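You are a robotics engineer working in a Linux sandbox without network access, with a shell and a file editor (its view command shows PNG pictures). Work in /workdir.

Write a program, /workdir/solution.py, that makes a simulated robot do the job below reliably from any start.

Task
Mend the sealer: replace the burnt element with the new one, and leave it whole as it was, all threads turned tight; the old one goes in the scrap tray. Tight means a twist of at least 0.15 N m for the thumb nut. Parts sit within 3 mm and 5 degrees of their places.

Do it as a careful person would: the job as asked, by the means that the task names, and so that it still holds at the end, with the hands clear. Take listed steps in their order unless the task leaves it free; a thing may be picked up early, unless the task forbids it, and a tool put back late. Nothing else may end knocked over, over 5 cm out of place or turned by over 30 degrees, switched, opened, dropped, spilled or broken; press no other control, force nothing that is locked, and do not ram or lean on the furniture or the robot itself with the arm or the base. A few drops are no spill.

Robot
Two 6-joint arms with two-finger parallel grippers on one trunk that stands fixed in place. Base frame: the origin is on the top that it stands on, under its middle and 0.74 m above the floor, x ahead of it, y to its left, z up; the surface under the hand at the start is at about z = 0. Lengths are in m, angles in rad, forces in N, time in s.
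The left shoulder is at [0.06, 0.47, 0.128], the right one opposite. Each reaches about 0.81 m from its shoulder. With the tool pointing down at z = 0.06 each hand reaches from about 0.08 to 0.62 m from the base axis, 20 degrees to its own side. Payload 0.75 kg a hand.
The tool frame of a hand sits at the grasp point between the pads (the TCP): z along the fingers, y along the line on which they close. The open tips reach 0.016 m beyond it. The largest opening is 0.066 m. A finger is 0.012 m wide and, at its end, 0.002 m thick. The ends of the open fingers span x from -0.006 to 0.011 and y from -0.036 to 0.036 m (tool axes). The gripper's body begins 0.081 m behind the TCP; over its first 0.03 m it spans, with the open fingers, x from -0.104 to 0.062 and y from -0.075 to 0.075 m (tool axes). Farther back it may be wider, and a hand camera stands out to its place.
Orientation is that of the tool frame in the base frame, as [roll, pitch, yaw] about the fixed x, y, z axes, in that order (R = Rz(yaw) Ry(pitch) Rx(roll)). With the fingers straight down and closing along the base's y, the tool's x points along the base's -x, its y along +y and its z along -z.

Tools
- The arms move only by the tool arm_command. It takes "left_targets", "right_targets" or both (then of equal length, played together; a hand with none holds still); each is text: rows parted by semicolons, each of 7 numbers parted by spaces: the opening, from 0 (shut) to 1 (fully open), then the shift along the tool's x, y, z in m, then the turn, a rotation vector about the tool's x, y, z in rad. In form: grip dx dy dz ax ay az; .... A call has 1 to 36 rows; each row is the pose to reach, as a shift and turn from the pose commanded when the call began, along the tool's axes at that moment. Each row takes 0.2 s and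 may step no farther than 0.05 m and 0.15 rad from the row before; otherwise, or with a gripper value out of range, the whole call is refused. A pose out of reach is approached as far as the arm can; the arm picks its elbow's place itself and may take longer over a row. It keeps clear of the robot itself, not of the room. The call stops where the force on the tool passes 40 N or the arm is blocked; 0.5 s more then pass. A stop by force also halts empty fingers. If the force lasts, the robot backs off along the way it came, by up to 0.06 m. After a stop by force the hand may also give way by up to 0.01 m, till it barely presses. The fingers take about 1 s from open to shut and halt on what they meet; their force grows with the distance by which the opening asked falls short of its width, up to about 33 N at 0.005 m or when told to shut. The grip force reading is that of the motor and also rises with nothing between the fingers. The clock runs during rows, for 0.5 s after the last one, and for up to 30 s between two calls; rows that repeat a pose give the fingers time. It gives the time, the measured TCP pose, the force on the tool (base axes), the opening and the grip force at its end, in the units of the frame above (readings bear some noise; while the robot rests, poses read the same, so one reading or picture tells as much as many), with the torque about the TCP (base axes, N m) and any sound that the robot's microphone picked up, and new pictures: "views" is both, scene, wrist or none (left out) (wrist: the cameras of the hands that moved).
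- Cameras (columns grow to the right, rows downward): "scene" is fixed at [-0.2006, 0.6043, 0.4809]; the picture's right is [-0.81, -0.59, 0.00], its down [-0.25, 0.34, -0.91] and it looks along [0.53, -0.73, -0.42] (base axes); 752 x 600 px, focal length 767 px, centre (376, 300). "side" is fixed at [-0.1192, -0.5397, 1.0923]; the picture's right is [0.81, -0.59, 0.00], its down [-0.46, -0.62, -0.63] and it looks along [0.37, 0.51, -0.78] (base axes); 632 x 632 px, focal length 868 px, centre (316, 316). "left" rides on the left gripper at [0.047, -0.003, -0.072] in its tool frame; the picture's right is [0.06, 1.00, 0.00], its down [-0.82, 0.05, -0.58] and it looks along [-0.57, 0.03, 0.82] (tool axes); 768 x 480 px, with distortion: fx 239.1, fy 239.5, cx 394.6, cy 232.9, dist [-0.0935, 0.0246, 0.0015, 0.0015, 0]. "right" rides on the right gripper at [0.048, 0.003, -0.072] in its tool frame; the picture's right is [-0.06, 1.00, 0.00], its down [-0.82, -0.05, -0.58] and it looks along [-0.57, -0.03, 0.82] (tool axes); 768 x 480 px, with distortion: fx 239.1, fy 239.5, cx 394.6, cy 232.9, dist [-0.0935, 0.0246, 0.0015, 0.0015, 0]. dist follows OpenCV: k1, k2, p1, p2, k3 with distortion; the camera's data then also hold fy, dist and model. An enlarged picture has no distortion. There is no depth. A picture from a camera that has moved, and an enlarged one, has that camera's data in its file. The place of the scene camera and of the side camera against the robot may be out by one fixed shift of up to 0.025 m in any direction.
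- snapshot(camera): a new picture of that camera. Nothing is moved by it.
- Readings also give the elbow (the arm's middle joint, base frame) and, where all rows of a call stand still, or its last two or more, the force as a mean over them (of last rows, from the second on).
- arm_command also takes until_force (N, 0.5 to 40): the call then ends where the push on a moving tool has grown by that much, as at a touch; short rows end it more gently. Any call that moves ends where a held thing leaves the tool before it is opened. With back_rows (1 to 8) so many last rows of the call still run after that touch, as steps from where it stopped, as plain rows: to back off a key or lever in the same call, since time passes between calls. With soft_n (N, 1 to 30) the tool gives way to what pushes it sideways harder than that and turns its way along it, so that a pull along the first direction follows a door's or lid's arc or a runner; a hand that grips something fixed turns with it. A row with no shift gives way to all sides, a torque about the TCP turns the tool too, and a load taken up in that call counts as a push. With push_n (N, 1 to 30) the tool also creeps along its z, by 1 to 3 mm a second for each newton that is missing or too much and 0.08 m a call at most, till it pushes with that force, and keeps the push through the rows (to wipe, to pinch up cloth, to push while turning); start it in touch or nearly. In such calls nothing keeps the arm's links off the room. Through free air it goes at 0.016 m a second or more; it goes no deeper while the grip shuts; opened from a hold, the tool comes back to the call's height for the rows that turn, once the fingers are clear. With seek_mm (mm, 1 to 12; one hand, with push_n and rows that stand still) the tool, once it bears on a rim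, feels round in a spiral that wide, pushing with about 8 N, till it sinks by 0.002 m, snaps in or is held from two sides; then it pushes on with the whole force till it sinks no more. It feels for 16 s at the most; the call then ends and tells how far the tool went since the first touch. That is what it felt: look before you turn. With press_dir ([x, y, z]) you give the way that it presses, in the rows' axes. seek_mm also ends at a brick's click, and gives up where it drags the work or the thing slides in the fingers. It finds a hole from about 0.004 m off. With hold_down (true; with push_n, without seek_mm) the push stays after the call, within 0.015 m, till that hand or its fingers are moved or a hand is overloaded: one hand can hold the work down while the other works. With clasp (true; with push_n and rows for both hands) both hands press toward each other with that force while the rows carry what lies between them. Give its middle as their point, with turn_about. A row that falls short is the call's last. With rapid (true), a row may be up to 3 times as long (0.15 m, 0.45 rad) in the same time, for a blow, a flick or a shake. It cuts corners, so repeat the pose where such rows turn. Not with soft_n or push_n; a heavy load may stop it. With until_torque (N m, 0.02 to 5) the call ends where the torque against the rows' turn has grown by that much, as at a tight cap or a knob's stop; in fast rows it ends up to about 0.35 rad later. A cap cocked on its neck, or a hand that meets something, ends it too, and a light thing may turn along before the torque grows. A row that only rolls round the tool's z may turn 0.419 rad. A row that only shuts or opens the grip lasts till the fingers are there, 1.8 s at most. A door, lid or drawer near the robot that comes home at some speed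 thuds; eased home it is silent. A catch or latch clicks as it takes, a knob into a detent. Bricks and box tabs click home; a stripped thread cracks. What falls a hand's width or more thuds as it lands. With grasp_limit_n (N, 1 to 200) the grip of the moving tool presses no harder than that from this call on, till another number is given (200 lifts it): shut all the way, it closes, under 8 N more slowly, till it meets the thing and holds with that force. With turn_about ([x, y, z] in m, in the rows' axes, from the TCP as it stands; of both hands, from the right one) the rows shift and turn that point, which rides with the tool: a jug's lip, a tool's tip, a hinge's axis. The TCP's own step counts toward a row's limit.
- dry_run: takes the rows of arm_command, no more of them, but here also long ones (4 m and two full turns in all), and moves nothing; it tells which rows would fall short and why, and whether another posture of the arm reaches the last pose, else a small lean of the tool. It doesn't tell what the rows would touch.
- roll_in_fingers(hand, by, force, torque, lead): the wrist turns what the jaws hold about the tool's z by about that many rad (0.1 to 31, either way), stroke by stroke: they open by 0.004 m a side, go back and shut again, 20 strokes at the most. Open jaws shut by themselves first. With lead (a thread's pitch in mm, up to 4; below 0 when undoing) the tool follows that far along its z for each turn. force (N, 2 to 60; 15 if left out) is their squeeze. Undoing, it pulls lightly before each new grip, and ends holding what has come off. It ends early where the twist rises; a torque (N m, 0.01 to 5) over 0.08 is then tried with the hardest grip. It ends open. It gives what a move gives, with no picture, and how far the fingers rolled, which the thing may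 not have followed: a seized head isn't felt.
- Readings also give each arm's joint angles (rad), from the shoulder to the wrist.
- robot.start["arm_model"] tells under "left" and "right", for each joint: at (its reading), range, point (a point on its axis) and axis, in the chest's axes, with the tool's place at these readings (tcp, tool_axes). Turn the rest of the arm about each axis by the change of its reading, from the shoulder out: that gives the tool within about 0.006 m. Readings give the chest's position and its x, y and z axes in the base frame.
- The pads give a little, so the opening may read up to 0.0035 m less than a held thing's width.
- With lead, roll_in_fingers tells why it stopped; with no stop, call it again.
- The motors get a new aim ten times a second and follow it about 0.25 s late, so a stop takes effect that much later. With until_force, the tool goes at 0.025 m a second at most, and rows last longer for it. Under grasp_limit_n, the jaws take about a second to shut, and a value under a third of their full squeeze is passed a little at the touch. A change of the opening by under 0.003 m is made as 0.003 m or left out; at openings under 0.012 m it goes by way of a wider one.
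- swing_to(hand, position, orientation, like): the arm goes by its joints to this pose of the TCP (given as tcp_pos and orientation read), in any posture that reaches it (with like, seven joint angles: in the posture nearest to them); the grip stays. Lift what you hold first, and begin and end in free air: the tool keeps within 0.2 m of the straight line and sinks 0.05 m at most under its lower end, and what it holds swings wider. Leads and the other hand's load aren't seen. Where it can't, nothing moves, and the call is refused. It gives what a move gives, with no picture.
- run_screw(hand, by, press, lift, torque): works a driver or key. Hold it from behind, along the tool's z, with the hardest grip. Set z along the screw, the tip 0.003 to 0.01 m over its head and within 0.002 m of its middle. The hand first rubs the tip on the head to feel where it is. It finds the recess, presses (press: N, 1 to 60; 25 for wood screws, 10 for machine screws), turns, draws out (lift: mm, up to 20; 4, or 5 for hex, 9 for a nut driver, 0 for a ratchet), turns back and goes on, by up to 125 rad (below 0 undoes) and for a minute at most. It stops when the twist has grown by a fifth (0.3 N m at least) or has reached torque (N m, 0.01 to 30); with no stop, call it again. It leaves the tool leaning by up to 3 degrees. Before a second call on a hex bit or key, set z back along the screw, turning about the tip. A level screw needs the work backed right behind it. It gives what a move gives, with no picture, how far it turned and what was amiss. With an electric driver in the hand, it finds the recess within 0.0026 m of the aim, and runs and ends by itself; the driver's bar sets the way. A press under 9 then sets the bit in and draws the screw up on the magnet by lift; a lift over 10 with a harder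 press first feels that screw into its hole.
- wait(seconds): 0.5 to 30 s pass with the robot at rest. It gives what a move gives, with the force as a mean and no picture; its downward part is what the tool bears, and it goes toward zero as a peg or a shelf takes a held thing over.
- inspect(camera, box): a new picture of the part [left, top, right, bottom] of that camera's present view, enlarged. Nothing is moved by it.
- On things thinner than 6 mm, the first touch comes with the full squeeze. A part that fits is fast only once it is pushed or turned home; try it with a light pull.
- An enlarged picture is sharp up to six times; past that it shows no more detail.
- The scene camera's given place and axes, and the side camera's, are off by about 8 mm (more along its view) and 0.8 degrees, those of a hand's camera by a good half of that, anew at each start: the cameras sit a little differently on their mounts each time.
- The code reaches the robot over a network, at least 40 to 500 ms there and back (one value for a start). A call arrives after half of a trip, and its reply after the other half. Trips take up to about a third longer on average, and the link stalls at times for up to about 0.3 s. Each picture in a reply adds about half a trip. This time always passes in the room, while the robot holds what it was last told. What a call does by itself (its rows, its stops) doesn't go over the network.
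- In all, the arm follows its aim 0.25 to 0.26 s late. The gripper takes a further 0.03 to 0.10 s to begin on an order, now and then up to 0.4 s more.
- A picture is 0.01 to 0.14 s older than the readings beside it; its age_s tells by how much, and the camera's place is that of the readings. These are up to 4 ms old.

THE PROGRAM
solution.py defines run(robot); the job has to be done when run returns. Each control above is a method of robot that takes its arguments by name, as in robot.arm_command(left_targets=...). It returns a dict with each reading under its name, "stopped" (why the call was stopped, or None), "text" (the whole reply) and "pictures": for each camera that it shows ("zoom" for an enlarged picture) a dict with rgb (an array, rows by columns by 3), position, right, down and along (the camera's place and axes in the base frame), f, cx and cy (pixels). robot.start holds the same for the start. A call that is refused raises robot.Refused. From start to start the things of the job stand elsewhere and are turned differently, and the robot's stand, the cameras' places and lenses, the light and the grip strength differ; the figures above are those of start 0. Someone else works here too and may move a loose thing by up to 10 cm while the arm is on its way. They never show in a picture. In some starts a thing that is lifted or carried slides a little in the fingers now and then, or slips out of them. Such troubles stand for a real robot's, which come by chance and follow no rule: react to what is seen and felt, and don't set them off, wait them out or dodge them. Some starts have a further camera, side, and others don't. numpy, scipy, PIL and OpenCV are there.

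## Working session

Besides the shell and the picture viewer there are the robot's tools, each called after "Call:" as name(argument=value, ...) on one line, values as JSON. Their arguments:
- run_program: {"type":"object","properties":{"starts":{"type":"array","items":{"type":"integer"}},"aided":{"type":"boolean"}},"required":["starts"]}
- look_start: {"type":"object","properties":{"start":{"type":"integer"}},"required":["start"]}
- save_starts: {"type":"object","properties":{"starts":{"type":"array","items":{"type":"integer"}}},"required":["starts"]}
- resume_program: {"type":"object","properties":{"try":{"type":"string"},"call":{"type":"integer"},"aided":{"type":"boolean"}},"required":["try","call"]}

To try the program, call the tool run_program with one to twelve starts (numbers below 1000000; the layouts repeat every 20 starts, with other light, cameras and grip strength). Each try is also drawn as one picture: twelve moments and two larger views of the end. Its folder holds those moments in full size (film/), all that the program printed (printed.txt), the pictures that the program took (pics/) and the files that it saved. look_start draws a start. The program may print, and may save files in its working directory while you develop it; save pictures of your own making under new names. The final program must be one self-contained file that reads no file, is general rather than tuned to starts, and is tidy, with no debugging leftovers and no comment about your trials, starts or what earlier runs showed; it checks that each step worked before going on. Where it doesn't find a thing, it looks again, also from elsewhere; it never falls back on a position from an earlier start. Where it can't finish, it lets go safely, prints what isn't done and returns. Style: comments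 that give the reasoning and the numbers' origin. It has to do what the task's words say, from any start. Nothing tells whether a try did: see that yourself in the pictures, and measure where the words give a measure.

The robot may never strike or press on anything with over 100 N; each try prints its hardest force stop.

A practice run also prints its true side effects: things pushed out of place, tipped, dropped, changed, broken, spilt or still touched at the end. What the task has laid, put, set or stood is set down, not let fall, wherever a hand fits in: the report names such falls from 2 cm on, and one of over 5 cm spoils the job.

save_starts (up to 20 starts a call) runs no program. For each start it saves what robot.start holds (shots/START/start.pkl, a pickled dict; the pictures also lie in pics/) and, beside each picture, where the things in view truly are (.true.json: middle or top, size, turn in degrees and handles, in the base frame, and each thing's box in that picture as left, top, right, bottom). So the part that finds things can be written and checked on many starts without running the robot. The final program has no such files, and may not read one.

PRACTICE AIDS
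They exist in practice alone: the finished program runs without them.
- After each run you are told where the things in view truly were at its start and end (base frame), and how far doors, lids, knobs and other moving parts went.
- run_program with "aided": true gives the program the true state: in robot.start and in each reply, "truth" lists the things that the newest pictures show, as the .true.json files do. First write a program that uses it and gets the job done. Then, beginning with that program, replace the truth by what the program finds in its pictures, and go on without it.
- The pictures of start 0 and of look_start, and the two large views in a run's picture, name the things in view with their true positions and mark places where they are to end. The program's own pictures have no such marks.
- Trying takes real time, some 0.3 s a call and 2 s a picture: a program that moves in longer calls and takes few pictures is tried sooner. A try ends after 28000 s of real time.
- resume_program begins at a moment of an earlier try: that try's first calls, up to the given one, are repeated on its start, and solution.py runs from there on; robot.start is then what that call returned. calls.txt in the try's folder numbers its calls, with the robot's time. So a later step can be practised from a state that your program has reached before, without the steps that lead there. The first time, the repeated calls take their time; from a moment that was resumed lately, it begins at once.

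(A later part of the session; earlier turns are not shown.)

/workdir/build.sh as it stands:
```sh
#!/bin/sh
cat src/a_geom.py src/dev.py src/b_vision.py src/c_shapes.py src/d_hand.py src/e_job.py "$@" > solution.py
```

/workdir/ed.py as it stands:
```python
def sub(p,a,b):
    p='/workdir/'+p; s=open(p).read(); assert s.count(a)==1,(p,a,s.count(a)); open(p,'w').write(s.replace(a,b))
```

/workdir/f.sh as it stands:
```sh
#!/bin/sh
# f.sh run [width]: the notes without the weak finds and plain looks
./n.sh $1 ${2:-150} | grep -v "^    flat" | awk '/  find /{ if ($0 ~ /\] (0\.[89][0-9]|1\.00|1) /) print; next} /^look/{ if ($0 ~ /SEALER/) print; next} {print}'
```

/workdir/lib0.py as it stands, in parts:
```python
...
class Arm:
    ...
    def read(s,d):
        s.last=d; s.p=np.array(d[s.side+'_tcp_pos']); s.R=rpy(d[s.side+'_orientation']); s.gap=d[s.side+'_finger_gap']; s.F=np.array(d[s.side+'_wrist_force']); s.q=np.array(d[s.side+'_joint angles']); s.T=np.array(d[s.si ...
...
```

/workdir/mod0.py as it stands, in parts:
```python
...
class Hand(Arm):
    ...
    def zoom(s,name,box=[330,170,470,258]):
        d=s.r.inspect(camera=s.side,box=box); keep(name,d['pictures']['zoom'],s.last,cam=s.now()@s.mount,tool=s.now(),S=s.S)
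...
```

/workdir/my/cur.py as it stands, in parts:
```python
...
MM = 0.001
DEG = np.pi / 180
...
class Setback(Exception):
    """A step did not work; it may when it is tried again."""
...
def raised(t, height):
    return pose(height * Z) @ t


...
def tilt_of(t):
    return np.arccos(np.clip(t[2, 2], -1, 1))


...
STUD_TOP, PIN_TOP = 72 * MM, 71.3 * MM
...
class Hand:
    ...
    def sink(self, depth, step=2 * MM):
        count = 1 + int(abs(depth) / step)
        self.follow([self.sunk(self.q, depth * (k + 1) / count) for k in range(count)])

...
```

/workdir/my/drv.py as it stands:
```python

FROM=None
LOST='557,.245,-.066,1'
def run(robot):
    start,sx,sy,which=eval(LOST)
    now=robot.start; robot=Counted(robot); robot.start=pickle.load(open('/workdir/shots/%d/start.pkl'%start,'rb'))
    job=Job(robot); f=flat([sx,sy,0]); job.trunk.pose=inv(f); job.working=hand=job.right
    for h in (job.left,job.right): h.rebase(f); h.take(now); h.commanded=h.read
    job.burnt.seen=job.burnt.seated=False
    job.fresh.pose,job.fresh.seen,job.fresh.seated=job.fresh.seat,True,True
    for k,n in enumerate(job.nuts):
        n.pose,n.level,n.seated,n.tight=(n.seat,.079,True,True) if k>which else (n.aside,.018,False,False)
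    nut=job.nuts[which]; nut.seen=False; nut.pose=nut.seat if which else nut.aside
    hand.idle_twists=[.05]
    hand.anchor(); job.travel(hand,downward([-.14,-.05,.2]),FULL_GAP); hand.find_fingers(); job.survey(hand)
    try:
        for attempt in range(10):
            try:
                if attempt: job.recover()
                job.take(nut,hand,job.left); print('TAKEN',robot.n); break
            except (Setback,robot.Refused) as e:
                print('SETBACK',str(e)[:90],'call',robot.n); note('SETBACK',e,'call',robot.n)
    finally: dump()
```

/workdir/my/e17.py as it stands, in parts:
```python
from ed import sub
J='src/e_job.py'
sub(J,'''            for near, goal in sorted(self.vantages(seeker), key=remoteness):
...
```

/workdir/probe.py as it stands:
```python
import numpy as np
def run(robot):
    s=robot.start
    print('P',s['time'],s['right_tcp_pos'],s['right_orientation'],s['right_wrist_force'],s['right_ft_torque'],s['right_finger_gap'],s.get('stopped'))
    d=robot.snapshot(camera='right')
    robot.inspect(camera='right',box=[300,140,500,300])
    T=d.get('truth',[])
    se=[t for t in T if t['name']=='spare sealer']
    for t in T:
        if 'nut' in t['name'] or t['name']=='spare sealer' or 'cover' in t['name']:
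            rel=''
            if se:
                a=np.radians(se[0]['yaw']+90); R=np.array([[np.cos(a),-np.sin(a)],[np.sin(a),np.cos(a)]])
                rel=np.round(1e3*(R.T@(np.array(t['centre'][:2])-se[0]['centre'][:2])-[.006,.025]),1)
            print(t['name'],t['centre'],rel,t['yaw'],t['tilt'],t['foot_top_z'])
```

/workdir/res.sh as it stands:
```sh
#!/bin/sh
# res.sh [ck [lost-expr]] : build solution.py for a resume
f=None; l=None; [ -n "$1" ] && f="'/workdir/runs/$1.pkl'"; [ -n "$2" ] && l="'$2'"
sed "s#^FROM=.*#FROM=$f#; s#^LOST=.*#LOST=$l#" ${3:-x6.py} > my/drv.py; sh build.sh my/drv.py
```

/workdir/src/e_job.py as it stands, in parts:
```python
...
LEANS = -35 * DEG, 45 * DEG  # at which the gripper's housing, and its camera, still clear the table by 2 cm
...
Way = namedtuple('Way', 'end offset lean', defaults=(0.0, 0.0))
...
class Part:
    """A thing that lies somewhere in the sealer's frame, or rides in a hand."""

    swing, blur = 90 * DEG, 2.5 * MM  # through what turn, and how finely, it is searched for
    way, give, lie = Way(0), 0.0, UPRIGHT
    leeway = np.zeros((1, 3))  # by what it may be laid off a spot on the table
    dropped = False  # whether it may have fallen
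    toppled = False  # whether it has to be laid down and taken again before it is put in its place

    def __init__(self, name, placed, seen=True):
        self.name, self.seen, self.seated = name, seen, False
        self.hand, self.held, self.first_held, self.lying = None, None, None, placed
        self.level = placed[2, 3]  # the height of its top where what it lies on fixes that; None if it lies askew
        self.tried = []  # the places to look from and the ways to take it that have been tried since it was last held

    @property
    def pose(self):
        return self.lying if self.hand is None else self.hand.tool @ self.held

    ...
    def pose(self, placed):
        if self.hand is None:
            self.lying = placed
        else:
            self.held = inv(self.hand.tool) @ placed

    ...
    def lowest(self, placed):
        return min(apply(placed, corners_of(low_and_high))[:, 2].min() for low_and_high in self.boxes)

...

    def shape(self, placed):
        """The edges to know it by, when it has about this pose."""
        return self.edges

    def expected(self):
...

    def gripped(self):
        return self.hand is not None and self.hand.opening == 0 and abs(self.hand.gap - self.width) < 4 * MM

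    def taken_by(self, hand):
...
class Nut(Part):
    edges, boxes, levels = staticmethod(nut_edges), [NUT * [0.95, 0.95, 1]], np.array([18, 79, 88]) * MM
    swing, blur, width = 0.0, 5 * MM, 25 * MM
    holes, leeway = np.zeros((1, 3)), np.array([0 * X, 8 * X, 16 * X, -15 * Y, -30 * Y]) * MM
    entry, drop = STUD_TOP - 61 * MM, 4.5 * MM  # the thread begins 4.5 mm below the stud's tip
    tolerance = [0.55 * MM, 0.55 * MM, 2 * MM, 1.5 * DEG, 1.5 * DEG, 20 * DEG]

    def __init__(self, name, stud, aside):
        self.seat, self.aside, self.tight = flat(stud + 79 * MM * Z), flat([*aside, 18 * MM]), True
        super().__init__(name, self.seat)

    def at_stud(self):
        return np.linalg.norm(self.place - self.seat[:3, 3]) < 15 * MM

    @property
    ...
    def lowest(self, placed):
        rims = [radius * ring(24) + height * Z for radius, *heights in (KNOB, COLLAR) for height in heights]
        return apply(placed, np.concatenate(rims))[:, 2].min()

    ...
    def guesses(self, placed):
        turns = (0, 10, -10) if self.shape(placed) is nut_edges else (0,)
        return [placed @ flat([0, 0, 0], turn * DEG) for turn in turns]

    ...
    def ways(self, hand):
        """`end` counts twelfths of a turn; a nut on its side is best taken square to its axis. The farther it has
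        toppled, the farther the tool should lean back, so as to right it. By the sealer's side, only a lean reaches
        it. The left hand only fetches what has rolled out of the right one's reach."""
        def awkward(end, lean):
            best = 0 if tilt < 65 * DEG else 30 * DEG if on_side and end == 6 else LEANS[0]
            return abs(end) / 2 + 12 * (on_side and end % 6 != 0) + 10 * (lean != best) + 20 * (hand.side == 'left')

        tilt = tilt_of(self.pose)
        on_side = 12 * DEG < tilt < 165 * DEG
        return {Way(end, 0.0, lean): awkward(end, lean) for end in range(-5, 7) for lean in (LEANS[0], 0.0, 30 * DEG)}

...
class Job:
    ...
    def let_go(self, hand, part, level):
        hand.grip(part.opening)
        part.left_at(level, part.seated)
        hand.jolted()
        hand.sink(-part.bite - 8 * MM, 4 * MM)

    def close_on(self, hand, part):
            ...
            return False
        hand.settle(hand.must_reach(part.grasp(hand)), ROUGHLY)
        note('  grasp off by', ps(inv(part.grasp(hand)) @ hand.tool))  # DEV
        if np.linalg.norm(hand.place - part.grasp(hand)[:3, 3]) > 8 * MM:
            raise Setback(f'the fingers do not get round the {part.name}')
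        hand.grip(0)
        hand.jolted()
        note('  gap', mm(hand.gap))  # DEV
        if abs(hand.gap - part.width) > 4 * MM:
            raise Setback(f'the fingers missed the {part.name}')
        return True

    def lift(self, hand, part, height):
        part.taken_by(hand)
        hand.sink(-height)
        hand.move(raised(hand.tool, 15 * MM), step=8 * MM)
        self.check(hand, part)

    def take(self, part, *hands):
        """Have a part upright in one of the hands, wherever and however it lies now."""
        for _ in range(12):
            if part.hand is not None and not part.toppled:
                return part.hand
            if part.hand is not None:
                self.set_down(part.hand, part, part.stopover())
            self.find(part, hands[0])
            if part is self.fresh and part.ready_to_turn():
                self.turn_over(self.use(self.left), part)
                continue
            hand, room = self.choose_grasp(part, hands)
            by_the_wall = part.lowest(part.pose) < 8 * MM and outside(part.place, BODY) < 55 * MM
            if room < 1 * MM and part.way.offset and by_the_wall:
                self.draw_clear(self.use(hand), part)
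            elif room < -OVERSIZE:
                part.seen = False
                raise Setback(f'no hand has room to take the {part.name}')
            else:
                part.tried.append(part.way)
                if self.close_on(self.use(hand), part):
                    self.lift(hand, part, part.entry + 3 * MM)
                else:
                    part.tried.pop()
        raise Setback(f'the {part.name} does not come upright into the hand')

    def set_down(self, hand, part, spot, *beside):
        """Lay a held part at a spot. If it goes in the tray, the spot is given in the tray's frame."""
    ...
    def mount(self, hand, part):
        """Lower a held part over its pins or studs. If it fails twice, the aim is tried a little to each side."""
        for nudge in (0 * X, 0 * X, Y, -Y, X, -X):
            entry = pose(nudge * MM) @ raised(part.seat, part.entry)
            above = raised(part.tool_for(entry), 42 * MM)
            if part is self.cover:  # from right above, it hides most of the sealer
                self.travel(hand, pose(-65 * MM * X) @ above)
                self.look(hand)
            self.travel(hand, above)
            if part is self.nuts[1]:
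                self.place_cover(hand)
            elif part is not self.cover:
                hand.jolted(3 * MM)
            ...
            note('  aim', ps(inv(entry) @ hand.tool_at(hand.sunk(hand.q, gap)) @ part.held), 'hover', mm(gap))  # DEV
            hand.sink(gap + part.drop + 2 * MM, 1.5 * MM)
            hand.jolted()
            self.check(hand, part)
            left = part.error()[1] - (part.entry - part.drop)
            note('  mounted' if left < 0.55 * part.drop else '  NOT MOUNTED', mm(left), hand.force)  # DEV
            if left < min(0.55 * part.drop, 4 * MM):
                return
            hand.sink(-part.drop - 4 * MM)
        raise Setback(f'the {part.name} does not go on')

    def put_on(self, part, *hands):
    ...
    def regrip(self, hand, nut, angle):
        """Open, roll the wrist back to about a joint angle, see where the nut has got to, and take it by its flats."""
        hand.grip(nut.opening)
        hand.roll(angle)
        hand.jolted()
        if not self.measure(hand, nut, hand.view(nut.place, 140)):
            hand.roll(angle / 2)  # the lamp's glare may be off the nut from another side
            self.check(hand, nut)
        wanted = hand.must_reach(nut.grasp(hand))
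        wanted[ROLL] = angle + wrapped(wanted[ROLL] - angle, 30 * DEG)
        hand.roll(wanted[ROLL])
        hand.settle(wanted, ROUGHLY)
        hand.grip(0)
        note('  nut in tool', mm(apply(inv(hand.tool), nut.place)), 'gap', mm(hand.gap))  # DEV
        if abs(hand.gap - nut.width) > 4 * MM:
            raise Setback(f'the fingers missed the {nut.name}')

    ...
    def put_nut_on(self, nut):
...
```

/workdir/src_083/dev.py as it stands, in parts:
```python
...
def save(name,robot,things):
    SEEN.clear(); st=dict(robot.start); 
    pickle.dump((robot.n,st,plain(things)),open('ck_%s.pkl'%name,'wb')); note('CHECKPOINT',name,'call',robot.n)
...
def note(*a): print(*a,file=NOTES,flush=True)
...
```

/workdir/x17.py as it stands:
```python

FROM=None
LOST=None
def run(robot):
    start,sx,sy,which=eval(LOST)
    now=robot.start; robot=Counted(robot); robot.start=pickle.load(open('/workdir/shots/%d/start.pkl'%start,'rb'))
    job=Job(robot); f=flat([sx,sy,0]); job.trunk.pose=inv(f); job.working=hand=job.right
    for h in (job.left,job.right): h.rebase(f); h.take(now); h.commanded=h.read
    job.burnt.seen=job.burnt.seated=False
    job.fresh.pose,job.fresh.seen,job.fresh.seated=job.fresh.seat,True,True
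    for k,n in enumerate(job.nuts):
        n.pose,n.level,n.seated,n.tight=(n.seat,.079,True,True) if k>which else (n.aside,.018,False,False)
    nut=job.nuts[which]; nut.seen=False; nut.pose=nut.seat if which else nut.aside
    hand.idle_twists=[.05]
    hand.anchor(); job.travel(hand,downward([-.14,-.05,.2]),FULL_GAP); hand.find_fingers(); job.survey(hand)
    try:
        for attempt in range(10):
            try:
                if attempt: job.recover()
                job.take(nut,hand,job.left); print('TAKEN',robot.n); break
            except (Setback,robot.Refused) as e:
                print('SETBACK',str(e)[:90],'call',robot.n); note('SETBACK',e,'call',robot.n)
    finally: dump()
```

View /workdir/my/m.png

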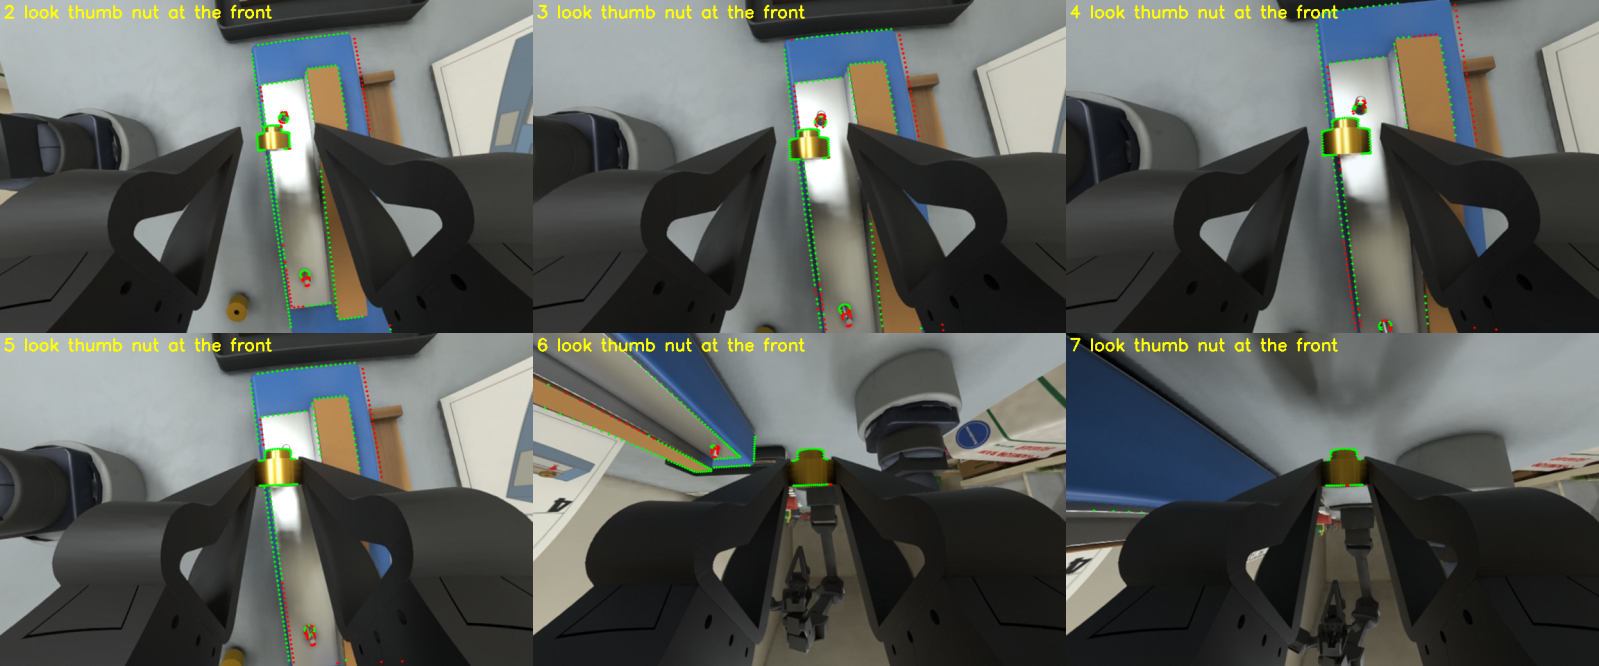

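```bash
cd /workdir && awk 'NR>=504 && NR<=600 {printf "%s:%s:%s ", $1, $2, substr($4,1,4)}' runs/073_start557/calls.txt | sed 's/:arm_//g'; echo; grep -n wait runs/073_start557/calls.txt | cut -d: -f1 | tr '\n' ' '; cp probe.py solution.py
```

```text
504:791.1:wait 505:793.5 506:797.4 507:797.4:snap 508:797.9:snap 509:800.3 510:800.4:snap 511:813.0 512:813.0:snap 513:817.0 514:817.1:snap 515:818.9 516:820.5 517:822.1 518:823.7 519:825.3 520:826.9 521:829.3 522:829.4:snap 523:831.2 524:832.9 525:834.4 526:836.0 527:837.6 528:839.2 529:840.8 530:842.4 531:844.0 532:845.6 533:847.2 534:848.8 535:849.8 536:851.4:wait 537:852.3 538:854.7 539:861.6 540:861.7:snap 541:862.1:snap 542:870.0 543:870.1:snap 544:871.7 545:871.8:snap 546:873.6 547:875.2 548:876.8 549:878.4 550:880.0 551:881.6 552:883.2 553:885.6 554:885.7:snap 555:887.6 556:889.1 557:890.8 558:892.3 559:893.9 560:895.5 561:897.1 562:898.7 563:900.3 564:901.9 565:903.5 566:905.1 567:906.1 568:907.7:wait 569:908.8 570:911.1 571:917.8 572:917.9:snap 573:918.3:snap 574:922.0 575:922.0:snap 576:926.2 577:926.3:snap 578:930.8 579:932.4 580:934.0 581:935.6 582:937.2 583:938.8 584:941.0 585:941.1:snap 586:945.6 587:947.2 588:948.8 589:950.4 590:952.0 591:953.6 592:955.2 593:956.8 594:958.4 595:960.0 596:961.6 597:963.2 598:964.8:wait 599:967.2 600:969.8 
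215 444 504 536 568 598 622 651 683 711 734 753 
```

Call:
resume_program(try="073_start557", call=535, aided=true)

```text
start 557: the program ran to its end; ended at 850 s after 2 calls; force stops 0; side effects: sp nut0 is still touched; picture: runs/087_start557/film.png
truly, at the start (base frame, m): new element middle [0.336, -0.011, 0.021], turned -86.0 degrees; element cover middle [0.228, -0.065, 0.067], turned -90.0 degrees; thumb nut middle [0.213, 0.005, 0.07], turned -90.0 degrees; thumb nut middle [0.213, -0.135, 0.07], turned -90.0 degrees; burnt element middle [0.247, -0.065, 0.069], turned -90.0 degrees; scrap top [0.277, 0.175, 0.004], turned -90.0 degrees; spare sealer arm middle [0.247, -0.35, 0.25], turned to 125.0 degrees (shut 0.0, open 125.0); scrap tray middle [0.277, 0.175, 0.013], turned -90.0 degrees; element rest middle [0.336, -0.011, 0.008], turned -86.0 degrees; spare sealer middle [0.241, -0.09, 0.056], turned -90.0 degrees; leaflet middle [0.528, -0.137, 0.133], turned -85.0 degrees; refill bottle middle [0.362, 0.465, 0.07], turned -121.0 degrees; bottle cap middle [0.187, 0.405, 0.011], turned 90.0 degrees; refill bottle middle [0.277, 0.465, 0.07], turned -168.0 degrees; bottle cap middle [0.187, 0.465, 0.011], turned 90.0 degrees
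truly, at the end (base frame, m): new element middle [0.245, -0.065, 0.069], turned -89.0 degrees; element cover middle [0.226, -0.067, 0.067], turned -90.0 degrees; thumb nut middle [0.198, -0.014, 0.073], turned 5.0 degrees; thumb nut middle [0.129, -0.207, 0.009], turned -22.0 degrees; burnt element middle [0.278, 0.176, 0.009], turned 0.0 degrees; scrap top [0.277, 0.175, 0.004], turned -90.0 degrees; spare sealer middle [0.239, -0.091, 0.056], turned -89.0 degrees; element rest middle [0.337, -0.011, 0.008], turned -86.0 degrees; scrap tray middle [0.277, 0.175, 0.013], turned -90.0 degrees; bottle cap middle [0.187, 0.405, 0.011], turned 90.0 degrees; bottle cap middle [0.187, 0.465, 0.011], turned 90.0 degrees; refill bottle middle [0.277, 0.465, 0.07], turned -168.0 degrees; leaflet middle [0.528, -0.137, 0.133], turned -85.0 degrees; bottle cap middle [0.187, 0.525, 0.011], turned 90.0 degrees; refill bottle middle [0.362, 0.465, 0.07], turned -121.0 degrees; refill bottle middle [0.277, 0.55, 0.07], turned 98.0 degrees
truly, parts that move: spare sealer arm turns from 0 (shut) to 125 (open) degrees: 125 at the start, 125 to 125 on the way, 125 at the end
P 849.9 [0.2041, -0.0174, 0.0838] [-3.131, -0.561, -0.096] [2.1, 11.4, 4.6] [-0.07, 0.02, -0.13] 0.0156 None
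element cover [0.226, -0.067, 0.067] [-18.6  -0.8] -90.0 0 [0.058, 0.077]
thumb nut [0.198, -0.014, 0.073] [-45.6  52.7] 5.0 90 [0.056, 0.09]
thumb nut [0.129, -0.207, 0.009] [-118.  -139.1] -22.0 0 [0.0, 0.018]
spare sealer [0.239, -0.091, 0.056] [ -6. -25.] -89.0 0 [0.0, 0.112]
```

```bash
cd /workdir && python final.py > /dev/null; python - <<'E'
from PIL import Image
import glob
a=Image.open(glob.glob('runs/087_start557/pics/*zoom.png')[0]); b=Image.open(sorted(glob.glob('runs/087_start557/pics/*right.png'))[-1])
m=Image.new('RGB',(1536,480)); m.paste(a,(0,0)); m.paste(b,(768,0)); m.save('my/m.png')
E
```

```text
(no output)
```

View /workdir/my/m.png

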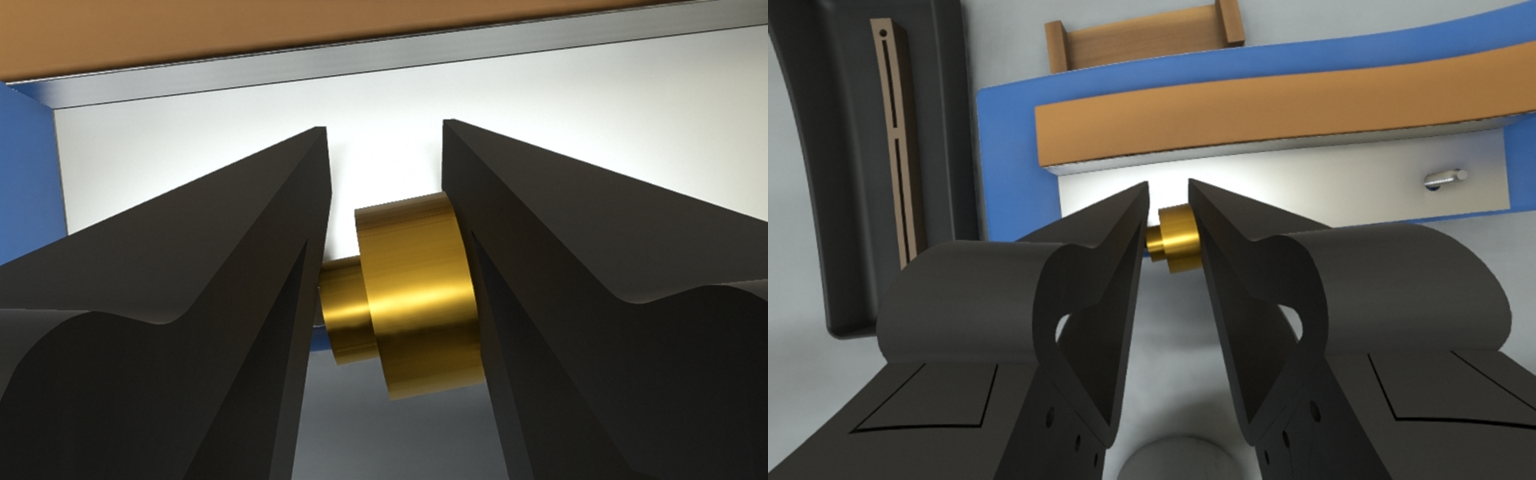

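```bash
cd /workdir && cat > my/e18.py <<'E'
from ed import sub
J='src/e_job.py'
sub(J,'''    def gripped(self):
        return self.hand is not None and self.hand.opening == 0 and abs(self.hand.gap - self.width) < 4 * MM
''','''    def fills(self, gap):
        return abs(gap - self.width) < 4 * MM

    def gripped(self):
        return self.hand is not None and self.hand.opening == 0 and self.fills(self.hand.gap)

    def has_slid(self):
        """Whether it has slid so far in the fingers that it had better be taken anew."""
        return False
''')
sub(J,'''        if abs(hand.gap - part.width) > 4 * MM:
''','''        if not part.fills(hand.gap):
''')
sub(J,'''        if abs(hand.gap - nut.width) > 4 * MM:
''','''        if not nut.fills(hand.gap):
''')
sub(J,'''    def shape(self, placed):
        toppled = self.toppled if self.hand else tilt_of(placed) > 12 * DEG
        return nut_outline if toppled else nut_edges
''','''    def askew(self, placed):
        return self.toppled if self.hand else tilt_of(placed) > 12 * DEG

    def shape(self, placed):
        return nut_outline if self.askew(placed) else nut_edges

    def fills(self, gap):
        """A toppled nut may also be held by its ends."""
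        return super().fills(gap) or self.askew(self.pose) and 14 * MM < gap < self.width

    def has_slid(self):
        return not self.toppled and np.linalg.norm((self.held - self.first_held)[:3, 3]) > 5 * MM
''')
sub(J,'''        turns = (0, 10, -10) if self.shape(placed) is nut_edges else (0,)
''','''        turns = (0,) if self.askew(placed) else (0, 10, -10)
''')
sub(J,'''        """`end` counts twelfths of a turn; a nut on its side is best taken square to its axis. The farther it has
        toppled, the farther the tool should lean back, so as to right it. By the sealer's side, only a lean reaches
        it. The left hand only fetches what has rolled out of the right one's reach."""
''','''        """`end` counts twelfths of a turn; a nut on its side is best taken square to its axis, or else by its ends.
        The farther it has toppled, the farther the tool should lean back, so as to right it. By the sealer's side,
        only a lean reaches it. The left hand only fetches what has rolled out of the right one's reach."""
''')
sub(J,'''            return abs(end) / 2 + 12 * (on_side and end % 6 != 0) + 10 * (lean != best) + 20 * (hand.side == 'left')
''','''            best = 0 if on_side and end % 6 == 3 else best
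            slant = on_side * (0, 15, 15, 12, 15, 15)[end % 6]
            return abs(end) / 2 + slant + 10 * (lean != best) + 20 * (hand.side == 'left')
''')
sub(J,'''    leeway = np.zeros((1, 3))  # by what it may be laid off a spot on the table
''','''    leeway = np.zeros((1, 3))  # by what it may be laid off a spot on the table
    aim = np.zeros(3)  # by what it seems to be off its place when it is truly there
    tries, misses = 4, 0  # how often it is tried on its pins or studs with one grip, and has missed them in all
''')
sub(J,'''    entry, drop = STUD_TOP - 61 * MM, 4.5 * MM  # the thread begins 4.5 mm below the stud's tip
''','''    entry, drop = STUD_TOP - 61 * MM, 4.5 * MM  # the thread begins 4.5 mm below the stud's tip
    aim, tries = np.array([-0.25, -0.15, 0]) * MM, 2  # each miss rocks it in the fingers by a few degrees
''')
sub(J,'''        """Lower a held part over its pins or studs. If it fails twice, the aim is tried a little to each side."""
        for nudge in (0 * X, 0 * X, Y, -Y, X, -X):
            entry = pose(nudge * MM) @ raised(part.seat, part.entry)
''','''        """Lower a held part over its pins or studs. After two misses, the aim is tried a little to each side.
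        If it does not go on, it is laid aside to be taken anew."""
        for _ in range(part.tries):
            nudge = (0 * X, 0 * X, -X, Y, -Y, X)[part.misses % 6] * 0.8 * MM
            entry = pose(part.aim + nudge) @ raised(part.seat, part.entry)
''')
sub(J,'''            hand.sink(-part.drop - 4 * MM)
        raise Setback(f'the {part.name} does not go on')
''','''            part.misses += 1
            hand.sink(-part.drop - 4 * MM)
        self.set_down(hand, part, part.aside)
        raise Setback(f'the {part.name} does not go on')
''')
sub(J,'''                    self.lift(hand, part, part.entry + 3 * MM)
''','''                    self.lift(hand, part, part.entry + 3 * MM)
                    if part.has_slid():
                        note('  SLID, put back')  # DEV
                        hand.sink(part.lowest(part.pose) - part.lowest(part.lying) + 0.5 * MM)
                        self.let_go(hand, part, part.level)
''')
E
PYTHONPATH=. python my/e18.py; python final.py my/cur.py; grep -n "def take" -A34 src/e_job.py | sed -n '/def take(self, part/,/does not come/p'
```

```text
undefined set()
unused {'run'}
unused attrs set()
2070 lines; over 120: 0 max 120
804:    def take(self, part, *hands):
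805-        """Have a part upright in one of the hands, wherever and however it lies now."""
806-        for _ in range(12):
807-            if part.hand is not None and not part.toppled:
808-                return part.hand
809-            if part.hand is not None:
810-                self.set_down(part.hand, part, part.stopover())
811-            self.find(part, hands[0])
812-            if part is self.fresh and part.ready_to_turn():
813-                self.turn_over(self.use(self.left), part)
814-                continue
815-            hand, room = self.choose_grasp(part, hands)
816-            by_the_wall = part.lowest(part.pose) < 8 * MM and outside(part.place, BODY) < 55 * MM
817-            if room < 1 * MM and part.way.offset and by_the_wall:
818-                self.draw_clear(self.use(hand), part)
819-            elif room < -OVERSIZE:
820-                part.seen = False
821-                raise Setback(f'no hand has room to take the {part.name}')
822-            else:
823-                part.tried.append(part.way)
824-                if self.close_on(self.use(hand), part):
825-                    self.lift(hand, part, part.entry + 3 * MM)
826-                    if part.has_slid():
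827-                        note('  SLID, put back')  # DEV
828-                        hand.sink(part.lowest(part.pose) - part.lowest(part.lying) + 0.5 * MM)
829-                        self.let_go(hand, part, part.level)
830-                else:
831-                    part.tried.pop()
832-        raise Setback(f'the {part.name} does not come upright into the hand')
```

```bash
cd /workdir && python - <<'E'
s=open('x17.py').read()
s=s.replace("    try:\n        for attempt","    if which: nut.tried=[Way(e,0.,l) for e in (0,6) for l in (LEANS[0],0.,30*DEG)]*9; Nut.tries=1; Nut.aim=np.array([.002,0,0])\n    try:\n        for attempt")
s=s.replace("job.take(nut,hand,job.left); print('TAKEN',robot.n); break","job.put_nut_on(nut); print('ON',robot.n); break")
s=s.replace("note('SETBACK',e,'call',robot.n)","note('SETBACK',e,'call',robot.n); Nut.aim=np.array([-.00025,-.00015,0]); Nut.tries=2")
open('x17.py','w').write(s)
E
./res.sh "" "557,.245,-.066,1" x17.py
```

```text
(no output)
```

Call:
resume_program(try="073_start557", call=506, aided=true)

```text
start 557: the program ran to its end; ended at 1303 s after 328 calls; force stops 0; side effects: none; picture: runs/088_start557/film.png
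truly, at the start (base frame, m): new element middle [0.336, -0.011, 0.021], turned -86.0 degrees; element cover middle [0.228, -0.065, 0.067], turned -90.0 degrees; thumb nut middle [0.213, 0.005, 0.07], turned -90.0 degrees; thumb nut middle [0.213, -0.135, 0.07], turned -90.0 degrees; burnt element middle [0.247, -0.065, 0.069], turned -90.0 degrees; scrap top [0.277, 0.175, 0.004], turned -90.0 degrees; spare sealer arm middle [0.247, -0.35, 0.25], turned to 125.0 degrees (shut 0.0, open 125.0); scrap tray middle [0.277, 0.175, 0.013], turned -90.0 degrees; element rest middle [0.336, -0.011, 0.008], turned -86.0 degrees; spare sealer middle [0.241, -0.09, 0.056], turned -90.0 degrees; leaflet middle [0.528, -0.137, 0.133], turned -85.0 degrees; refill bottle middle [0.362, 0.465, 0.07], turned -121.0 degrees; bottle cap middle [0.187, 0.405, 0.011], turned 90.0 degrees; refill bottle middle [0.277, 0.465, 0.07], turned -168.0 degrees; bottle cap middle [0.187, 0.465, 0.011], turned 90.0 degrees
truly, at the end (base frame, m): new element middle [0.245, -0.065, 0.069], turned -89.0 degrees; element cover middle [0.227, -0.067, 0.067], turned -90.0 degrees; thumb nut middle [0.21, 0.004, 0.07], turned 50.0 degrees; thumb nut middle [0.129, -0.207, 0.009], turned -22.0 degrees; burnt element middle [0.278, 0.176, 0.009], turned 0.0 degrees; scrap top [0.277, 0.175, 0.004], turned -90.0 degrees; spare sealer middle [0.239, -0.091, 0.056], turned -89.0 degrees; element rest middle [0.337, -0.011, 0.008], turned -86.0 degrees; spare sealer arm middle [0.248, -0.351, 0.25], turned to 125.0 degrees (shut 0.0, open 125.0); bottle cap middle [0.187, 0.405, 0.011], turned 90.0 degrees; scrap tray middle [0.277, 0.175, 0.013], turned -90.0 degrees; bottle cap middle [0.187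, 0.465, 0.011], turned 90.0 degrees; refill bottle middle [0.277, 0.465, 0.07], turned -168.0 degrees; leaflet middle [0.528, -0.137, 0.133], turned -85.0 degrees; bottle cap middle [0.187, 0.525, 0.011], turned 90.0 degrees; refill bottle middle [0.362, 0.465, 0.07], turned -121.0 degrees
truly, parts that move: spare sealer arm turns from 0 (shut) to 125 (open) degrees: 125 at the start, 125 to 125 on the way, 125 at the end
SETBACK the thumb nut at the front does not go on call 139
SETBACK the thumb nut at the front does not go on call 188
ON 328
```

```bash
cd /workdir && ./f.sh 088_start557 165 | grep -v "roll\|in tool" | head -70; ./res.sh "" "529,.246,-.065,0" x17.py
```

```text
fingers right [2.1 3.5 0.1][-0.2 0.1 0.3] 0.99
sealer 0.85 285 [-8.2 1.7 3.7][1.6 1.2 -0.7]
look 0 r 0.86 288 moved [-4.3 5.5 -2.6] [-15.5 -35.4 183.2][1.3 -1.3] gap 66 SEALER AT (0.239, -0.091, -89, 0)
  find nut_front upright [79] 0.99 88 [-43.3 40.8 69.8][88.3 -3.8 -3.8] ASKEW TRUE [-44.7 50.7] top 90 yaw 85 tilt 90
grasp right -3 [0] [0] 13.5 [-9.9 3.6]
  m nut_front 0.95 84 [-47.2 43.3 69.7][90.3 -1.5 -5] ASKEW moved [-3.8 2.5 -0.2]  TRUE [-44.7 50.7] top 90 yaw 85 tilt 90
  m nut_front 0.92 82 [-47.2 43.6 69.7][90.8 -1.3 -5.4] ASKEW moved [0 0.3 0]  TRUE [-44.7 50.7] top 90 yaw 85 tilt 90
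  m nut_front 0.97 84 [-47.5 44.1 69.9][92 0.7 -8.1] ASKEW moved [-0.3 0.5 0.2]  TRUE [-44.7 50.7] top 90 yaw 85 tilt 90
  grasp off by [-0.1 -0.4 -1.1][0 0.1 -0.8]
  gap [17.7]
  m nut_front 1.00 46 [-47 43.3 94.1][91.5 0.4 -7.9] ASKEW moved [-0.2 -2.4 -0.5] held [0 -0.4 2.4][-1.5 -0.2 0] TRUE [-43.7 50.7] top 115 yaw 85 tilt 92
spot [-148.8 -3.6 12.8][104.1 -38.1 -105.3] [7] trunk [-245.3 70.4 0.2][0 0 0.4]
  m nut_front 1.00 45 [-146.7 -8.7 119.7][103.8 -37.7 -105.2] ASKEW moved [-0.1 -1.7 0.4] held [0.8 1.2 2.4][-2.3 0.1 0] TRUE [-137.7 -8.7] top 136 yaw -1 tilt 90
  m nut_front 1.00 44 [-148.3 -4.1 42.4][104.4 -38.5 -105.2] ASKEW moved [0 0 0.1] held [0.8 1.3 2.4][-2 -0.1 0] TRUE [-138.7 -6.7] top 57 yaw -1 tilt 91
  set down [-1.4 2.4 -1][0 0.1 0.2] [-1.1 -0.4  9.2]
  find nut_front upright [18] 1.00 92 [-146.6 -6.8 8.1][-1.4 -95.2 -1.5] ASKEW TRUE [-137.7 -7.7] top 29 yaw -2 tilt 90
grasp right 6 [0] [0] 13 [-7.6 5.4]
  m nut_front 0.98 118 [-147.5 -7.1 12.9][-0.7 -89.1 -0.7] ASKEW moved [-0.7 -0.2 4.7]  TRUE [-137.7 -7.7] top 29 yaw -2 tilt 90
  SEALER MOVED 0.58 52
  m nut_front 1.00 118 [-145.1 -7.2 13.1][-0.9 -89.1 -0.9] ASKEW moved [2.5 0 0.2]  TRUE [-137.7 -7.7] top 29 yaw -2 tilt 90
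  m nut_front 0.97 110 [-145 -8.4 13.6][-1 -89.8 -1] ASKEW moved [-0.2 -1.6 0.7]  TRUE [-137.7 -7.7] top 29 yaw -2 tilt 90
  grasp off by [-0.6 -0.7 1][-0.8 0.2 0.1]
  gap [23.1]
  m nut_front 1.00 73 [-144.8 -6.8 40.3][-1.5 -89.6 -1.3] ASKEW moved [-0.1 -0.5 0.4] held [0.4 -0.5 0.1][-0.3 0.2 0] TRUE [-137.7 -5.7] top 55 yaw -2 tilt 90
spot [-123.9 -21.4 17.4][42.4 -43.2 83.1] [-12.9] trunk [-241.4 73.2 1.3][-0.1 0 -0.4]
  DETOUR ['[-50 40 135][-0.1 0.7]', '[-50 40 135][0 -32.9]'] [15]
  m nut_front 1.00 73 [-127.1 -18.8 127.2][42.7 -43.2 82.8] ASKEW moved [0 0 -0.2] held [0.2 -0.4 0][-0.3 0.2 0] TRUE [-127.8 -12.9] top 140 yaw 38 tilt 55
  m nut_front 0.99 73 [-124.4 -20 46][42.8 -43.4 83] ASKEW moved [0 0 0.1] held [0.3 -0.4 0][-0.4 0.2 0] TRUE [-123.8 -13.9] top 59 yaw 38 tilt 55
  set down [1.2 0.5 0.6][0.2 -0.4 0] [ 0.8  6.  10.3]
  find nut_front upright [18] 0.95 135 [-125 -19.3 15.7][46.2 1.2 0.5] ASKEW TRUE [-123.8 -13.9] top 29 yaw 32 tilt 47
grasp right 3 [0] [0] 13.5 [1.5 15]
  m nut_front 0.91 129 [-123.9 -19.4 17.7][45.8 0.6 0.2] ASKEW moved [0.9 -0.1 2.2]  TRUE [-123.8 -13.9] top 29 yaw 32 tilt 47
  m nut_front 0.91 127 [-123.3 -19.2 18.3][46 -0.1 -0.1] ASKEW moved [0.4 0.2 0.7]  TRUE [-123.8 -13.9] top 29 yaw 32 tilt 47
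  m nut_front 0.90 122 [-122.9 -18.7 19.1][46.2 2.1 -0.6] ASKEW moved [0 0.5 1]  TRUE [-123.8 -13.9] top 29 yaw 32 tilt 47
  grasp off by [0.3 -0.4 1.3][-0.9 -0.5 0.1]
  gap [24.6]
  m nut_front 0.92 100 [-122.5 -18 46.6][46.4 3 -0.3] ASKEW moved [0.1 -1 0.7] held [0.1 -0.2 1.2][0.2 1 0] TRUE [-122.8 -12] top 57 yaw 32 tilt 47
spot [-119.2 -11.3 17.6][33.6 37.4 82.2] [3.5] trunk [-242.3 72.9 0.8][-0.1 -0.2 0]
  m nut_front 0.94 102 [-120 -10.9 129.1][33.8 37.5 82.7] ASKEW moved [0 0 -0.1] held [0.1 -0.2 1.1][0.3 1 0] TRUE [-125.8 -10.9] top 138 yaw 118 tilt 45
  m nut_front 0.93 101 [-119.6 -12.1 47.7][33.9 37.3 82.4] ASKEW moved [0 0.1 -0.2] held [0.2 -0.4 1][0.4 0.7 0] TRUE [-125.8 -12.9] top 57 yaw 118 tilt 45
  set down [-2.5 1.4 1.4][0 0.2 -0.1] [ 1.   1.6 12.7]
  find nut_front upright [18] 1.00 116 [-119.9 -14.8 16.9][0.1 48.4 0] ASKEW TRUE [-124.8 -14.9] top 29 yaw 121 tilt 47
grasp right 0 [0] [0] 0 [15 15]
  m nut_front 1.00 117 [-118.5 -15.1 17.9][0 47.5 0] ASKEW moved [1.2 -0.3 1.2]  TRUE [-124.8 -14.9] top 29 yaw 121 tilt 47
  m nut_front 0.99 116 [-118 -14.4 18.3][0.2 47.5 -0.1] ASKEW moved [0.2 0.7 0.5]  TRUE [-124.8 -14.9] top 29 yaw 121 tilt 47
  m nut_front 0.66 57 [-117.3 -14.3 17.4][0.3 50.5 -0.1] ASKEW moved [0.8 0.1 -0.8]  TRUE [-124.8 -14.9] top 29 yaw 121 tilt 47
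  grasp off by [0.2 -0.3 0.2][-0.2 0.3 -0.1]
  gap [23.1]
  m nut_front 0.61 28 [-115.8 -13.4 44.4][0 50.5 0.2] ASKEW moved [0.5 -0.2 -0.7] held [0.8 -0.2 0][-0.4 0 0] TRUE [-123.8 -13.9] top 57 yaw 120 tilt 47
spot [-140 -3.6 18.6][-4.4 3.7 90.1] [7] trunk [-241.6 71.4 0.4][-0.1 -0.2 0.2]
  m nut_front 0.98 45 [-143.7 -7.5 123.6][-5.9 4.7 90] ASKEW moved [-0.1 -1.2 0.7] held [-0.5 -0.1 0.5][-0.2 0.5 0] TRUE [-142.7 -8.6] top 123 yaw 202 tilt 4
  m nut_front 1.00 44 [-142.1 -7.3 47][-3 1.8 90.2] ASKEW moved [-0.1 -1.7 0.8] held [-2.2 -0.1 1.2][-0.2 -2 0] TRUE [-140.8 -10.6] top 43 yaw 202 tilt 4
  set down [1.8 -1.4 4.9][-0.6 -1.1 0] [-1.5 -1.  10.2]
  find nut_front upright [18] 1.00 96 [-139.6 -5.7 18.9][0.1 0.1 -0.6]  TRUE [-137.7 -5.7] top 18 yaw 202 tilt 0
grasp right -5 [0] [0] 2.5 [10.4 12.9]
  m nut_front 1.00 96 [-136.8 -5.4 18.5][0 0 -2.5]  moved [1.4 0.7 1.1]  TRUE [-137.7 -5.7] top 18 yaw 202 tilt 0
  m nut_front 1.00 96 [-136.1 -5.6 18.6][0 0 -5]  moved [0 0.3 0.8]  TRUE [-137.7 -5.7] top 18 yaw 202 tilt 0
  m nut_front 1.00 96 [-136 -5.8 18.7][0 0 -6.6]  moved [-0.3 0.2 0.8]  TRUE [-137.7 -5.7] top 18 yaw 202 tilt 0
  grasp off by [-0.2 0 0.3][-0.4 -0.2 0]
  gap [23.1]
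  m nut_front 1.00 66 [-135.1 -3.4 45.6][0.3 0 -74.1]  moved [0.9 -1.2 0.7] held [1.4 0.4 0.7][-0.2 0.5 -6.3] TRUE [-136.7 -5.7] top 45 yaw 195 tilt 1
  m cover 0.90 70 [-0.1 -0.2 77.2][0 0 -0.3]  moved [-0.2 -0.3 0.3]  TRUE [-18.6 -0.8] top 77 yaw -1 tilt 0
  m nut_front 0.94 61 [-35.3 71.2 134.9][0.4 -0.2 69.8]  moved [0 0 0] held [1.5 0.4 0.7][0 0.2 -6.1] TRUE [-34.4 69.5] top 135 yaw -23 tilt 1
  m nut_front 0.86 57 [-32 69.7 97.4][0 -0.6 68.9]  moved [0 0 -0.1] held [1.5 0.4 0.6][-0.2 0.6 -6.1] TRUE [-30.4 68.4] top 98 yaw -23 tilt 1
  m nut_front 0.80 53 [-32.1 70.6 97.1][0 -0.6 57.5]  moved [0 0 -0.1] held [1.5 0.4 0.5][-0.2 0.5 -6.2] TRUE [-31.4 69.5] top 98 yaw -35 tilt 1
  aim [-0.2 0.1 0][-0.6 0 57.5] hover [7.1]
  m nut_front 1.00 66 [-32.1 70.4 90][-0.7 -0.1 57.2]  moved [0 0 0.1] held [1.5 0.4 0.6][-0.3 0.6 -6.4] TRUE [-31.4 69.5] top 90 yaw -35 tilt 1
  NOT MOUNTED [4.5] [-2.1 -4.5  8.7]
spot [-168 -140 18][0 0 0] [7] trunk [-243.3 76.9 -0.5][-0.1 -0.3 -1.1]
  m nut_front 0.99 67 [-166.9 -139.3 122.3][-1.3 1.4 70.4]  moved [0 1.3 -3] held [2.7 0.7 -2.4][-0.5 1.6 -4.5] TRUE [-166 -140.2] top 123 yaw -23 tilt 5
```

Call:
resume_program(try="073_start529", call=450, aided=true)

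```text
start 529: the program ran to its end; ended at 1069 s after 192 calls; force stops 0; side effects: none; picture: runs/089_start529/film.png
truly, at the start (base frame, m): new element middle [0.372, -0.149, 0.021], turned -84.0 degrees; element cover middle [0.228, -0.065, 0.067], turned -90.0 degrees; thumb nut middle [0.213, 0.005, 0.07], turned -90.0 degrees; thumb nut middle [0.213, -0.135, 0.07], turned -90.0 degrees; burnt element middle [0.247, -0.065, 0.069], turned -90.0 degrees; scrap top [0.277, 0.175, 0.004], turned -90.0 degrees; spare sealer arm middle [0.247, -0.35, 0.25], turned to 125.0 degrees (shut 0.0, open 125.0); spare sealer middle [0.241, -0.09, 0.056], turned -90.0 degrees; leaflet middle [0.531, -0.06, 0.133], turned -94.0 degrees; scrap tray middle [0.277, 0.175, 0.013], turned -90.0 degrees; element rest middle [0.372, -0.149, 0.008], turned -84.0 degrees; refill bottle middle [0.362, 0.465, 0.07], turned -121.0 degrees; bottle cap middle [0.187, 0.405, 0.011], turned 90.0 degrees; refill bottle middle [0.277, 0.465, 0.07], turned -168.0 degrees
truly, at the end (base frame, m): new element middle [0.245, -0.065, 0.069], turned -89.0 degrees; element cover middle [0.228, -0.064, 0.067], turned -90.0 degrees; thumb nut middle [0.211, 0.005, 0.07], turned -141.0 degrees; thumb nut middle [0.212, -0.135, 0.07], turned -30.0 degrees; burnt element middle [0.274, 0.171, 0.009], turned 1.0 degrees; scrap top [0.277, 0.168, 0.004], turned -89.0 degrees; spare sealer middle [0.24, -0.09, 0.056], turned -89.0 degrees; element rest middle [0.372, -0.149, 0.008], turned -84.0 degrees; spare sealer arm middle [0.248, -0.35, 0.25], turned to 125.0 degrees (shut 0.0, open 125.0); bottle cap middle [0.187, 0.405, 0.011], turned 90.0 degrees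; scrap tray middle [0.277, 0.168, 0.013], turned -89.0 degrees; refill bottle middle [0.277, 0.465, 0.07], turned -168.0 degrees; bottle cap middle [0.187, 0.465, 0.011], turned 90.0 degrees; leaflet middle [0.531, -0.06, 0.133], turned -94.0 degrees; bottle cap middle [0.187, 0.525, 0.011], turned 90.0 degrees; refill bottle middle [0.362, 0.465, 0.07], turned -121.0 degrees
truly, parts that move: spare sealer arm turns from 0 (shut) to 125 (open) degrees: 125 at the start, 125 to 125 on the way, 125 at the end
SETBACK the right hand was kept short of its goal call 22
ON 192
```

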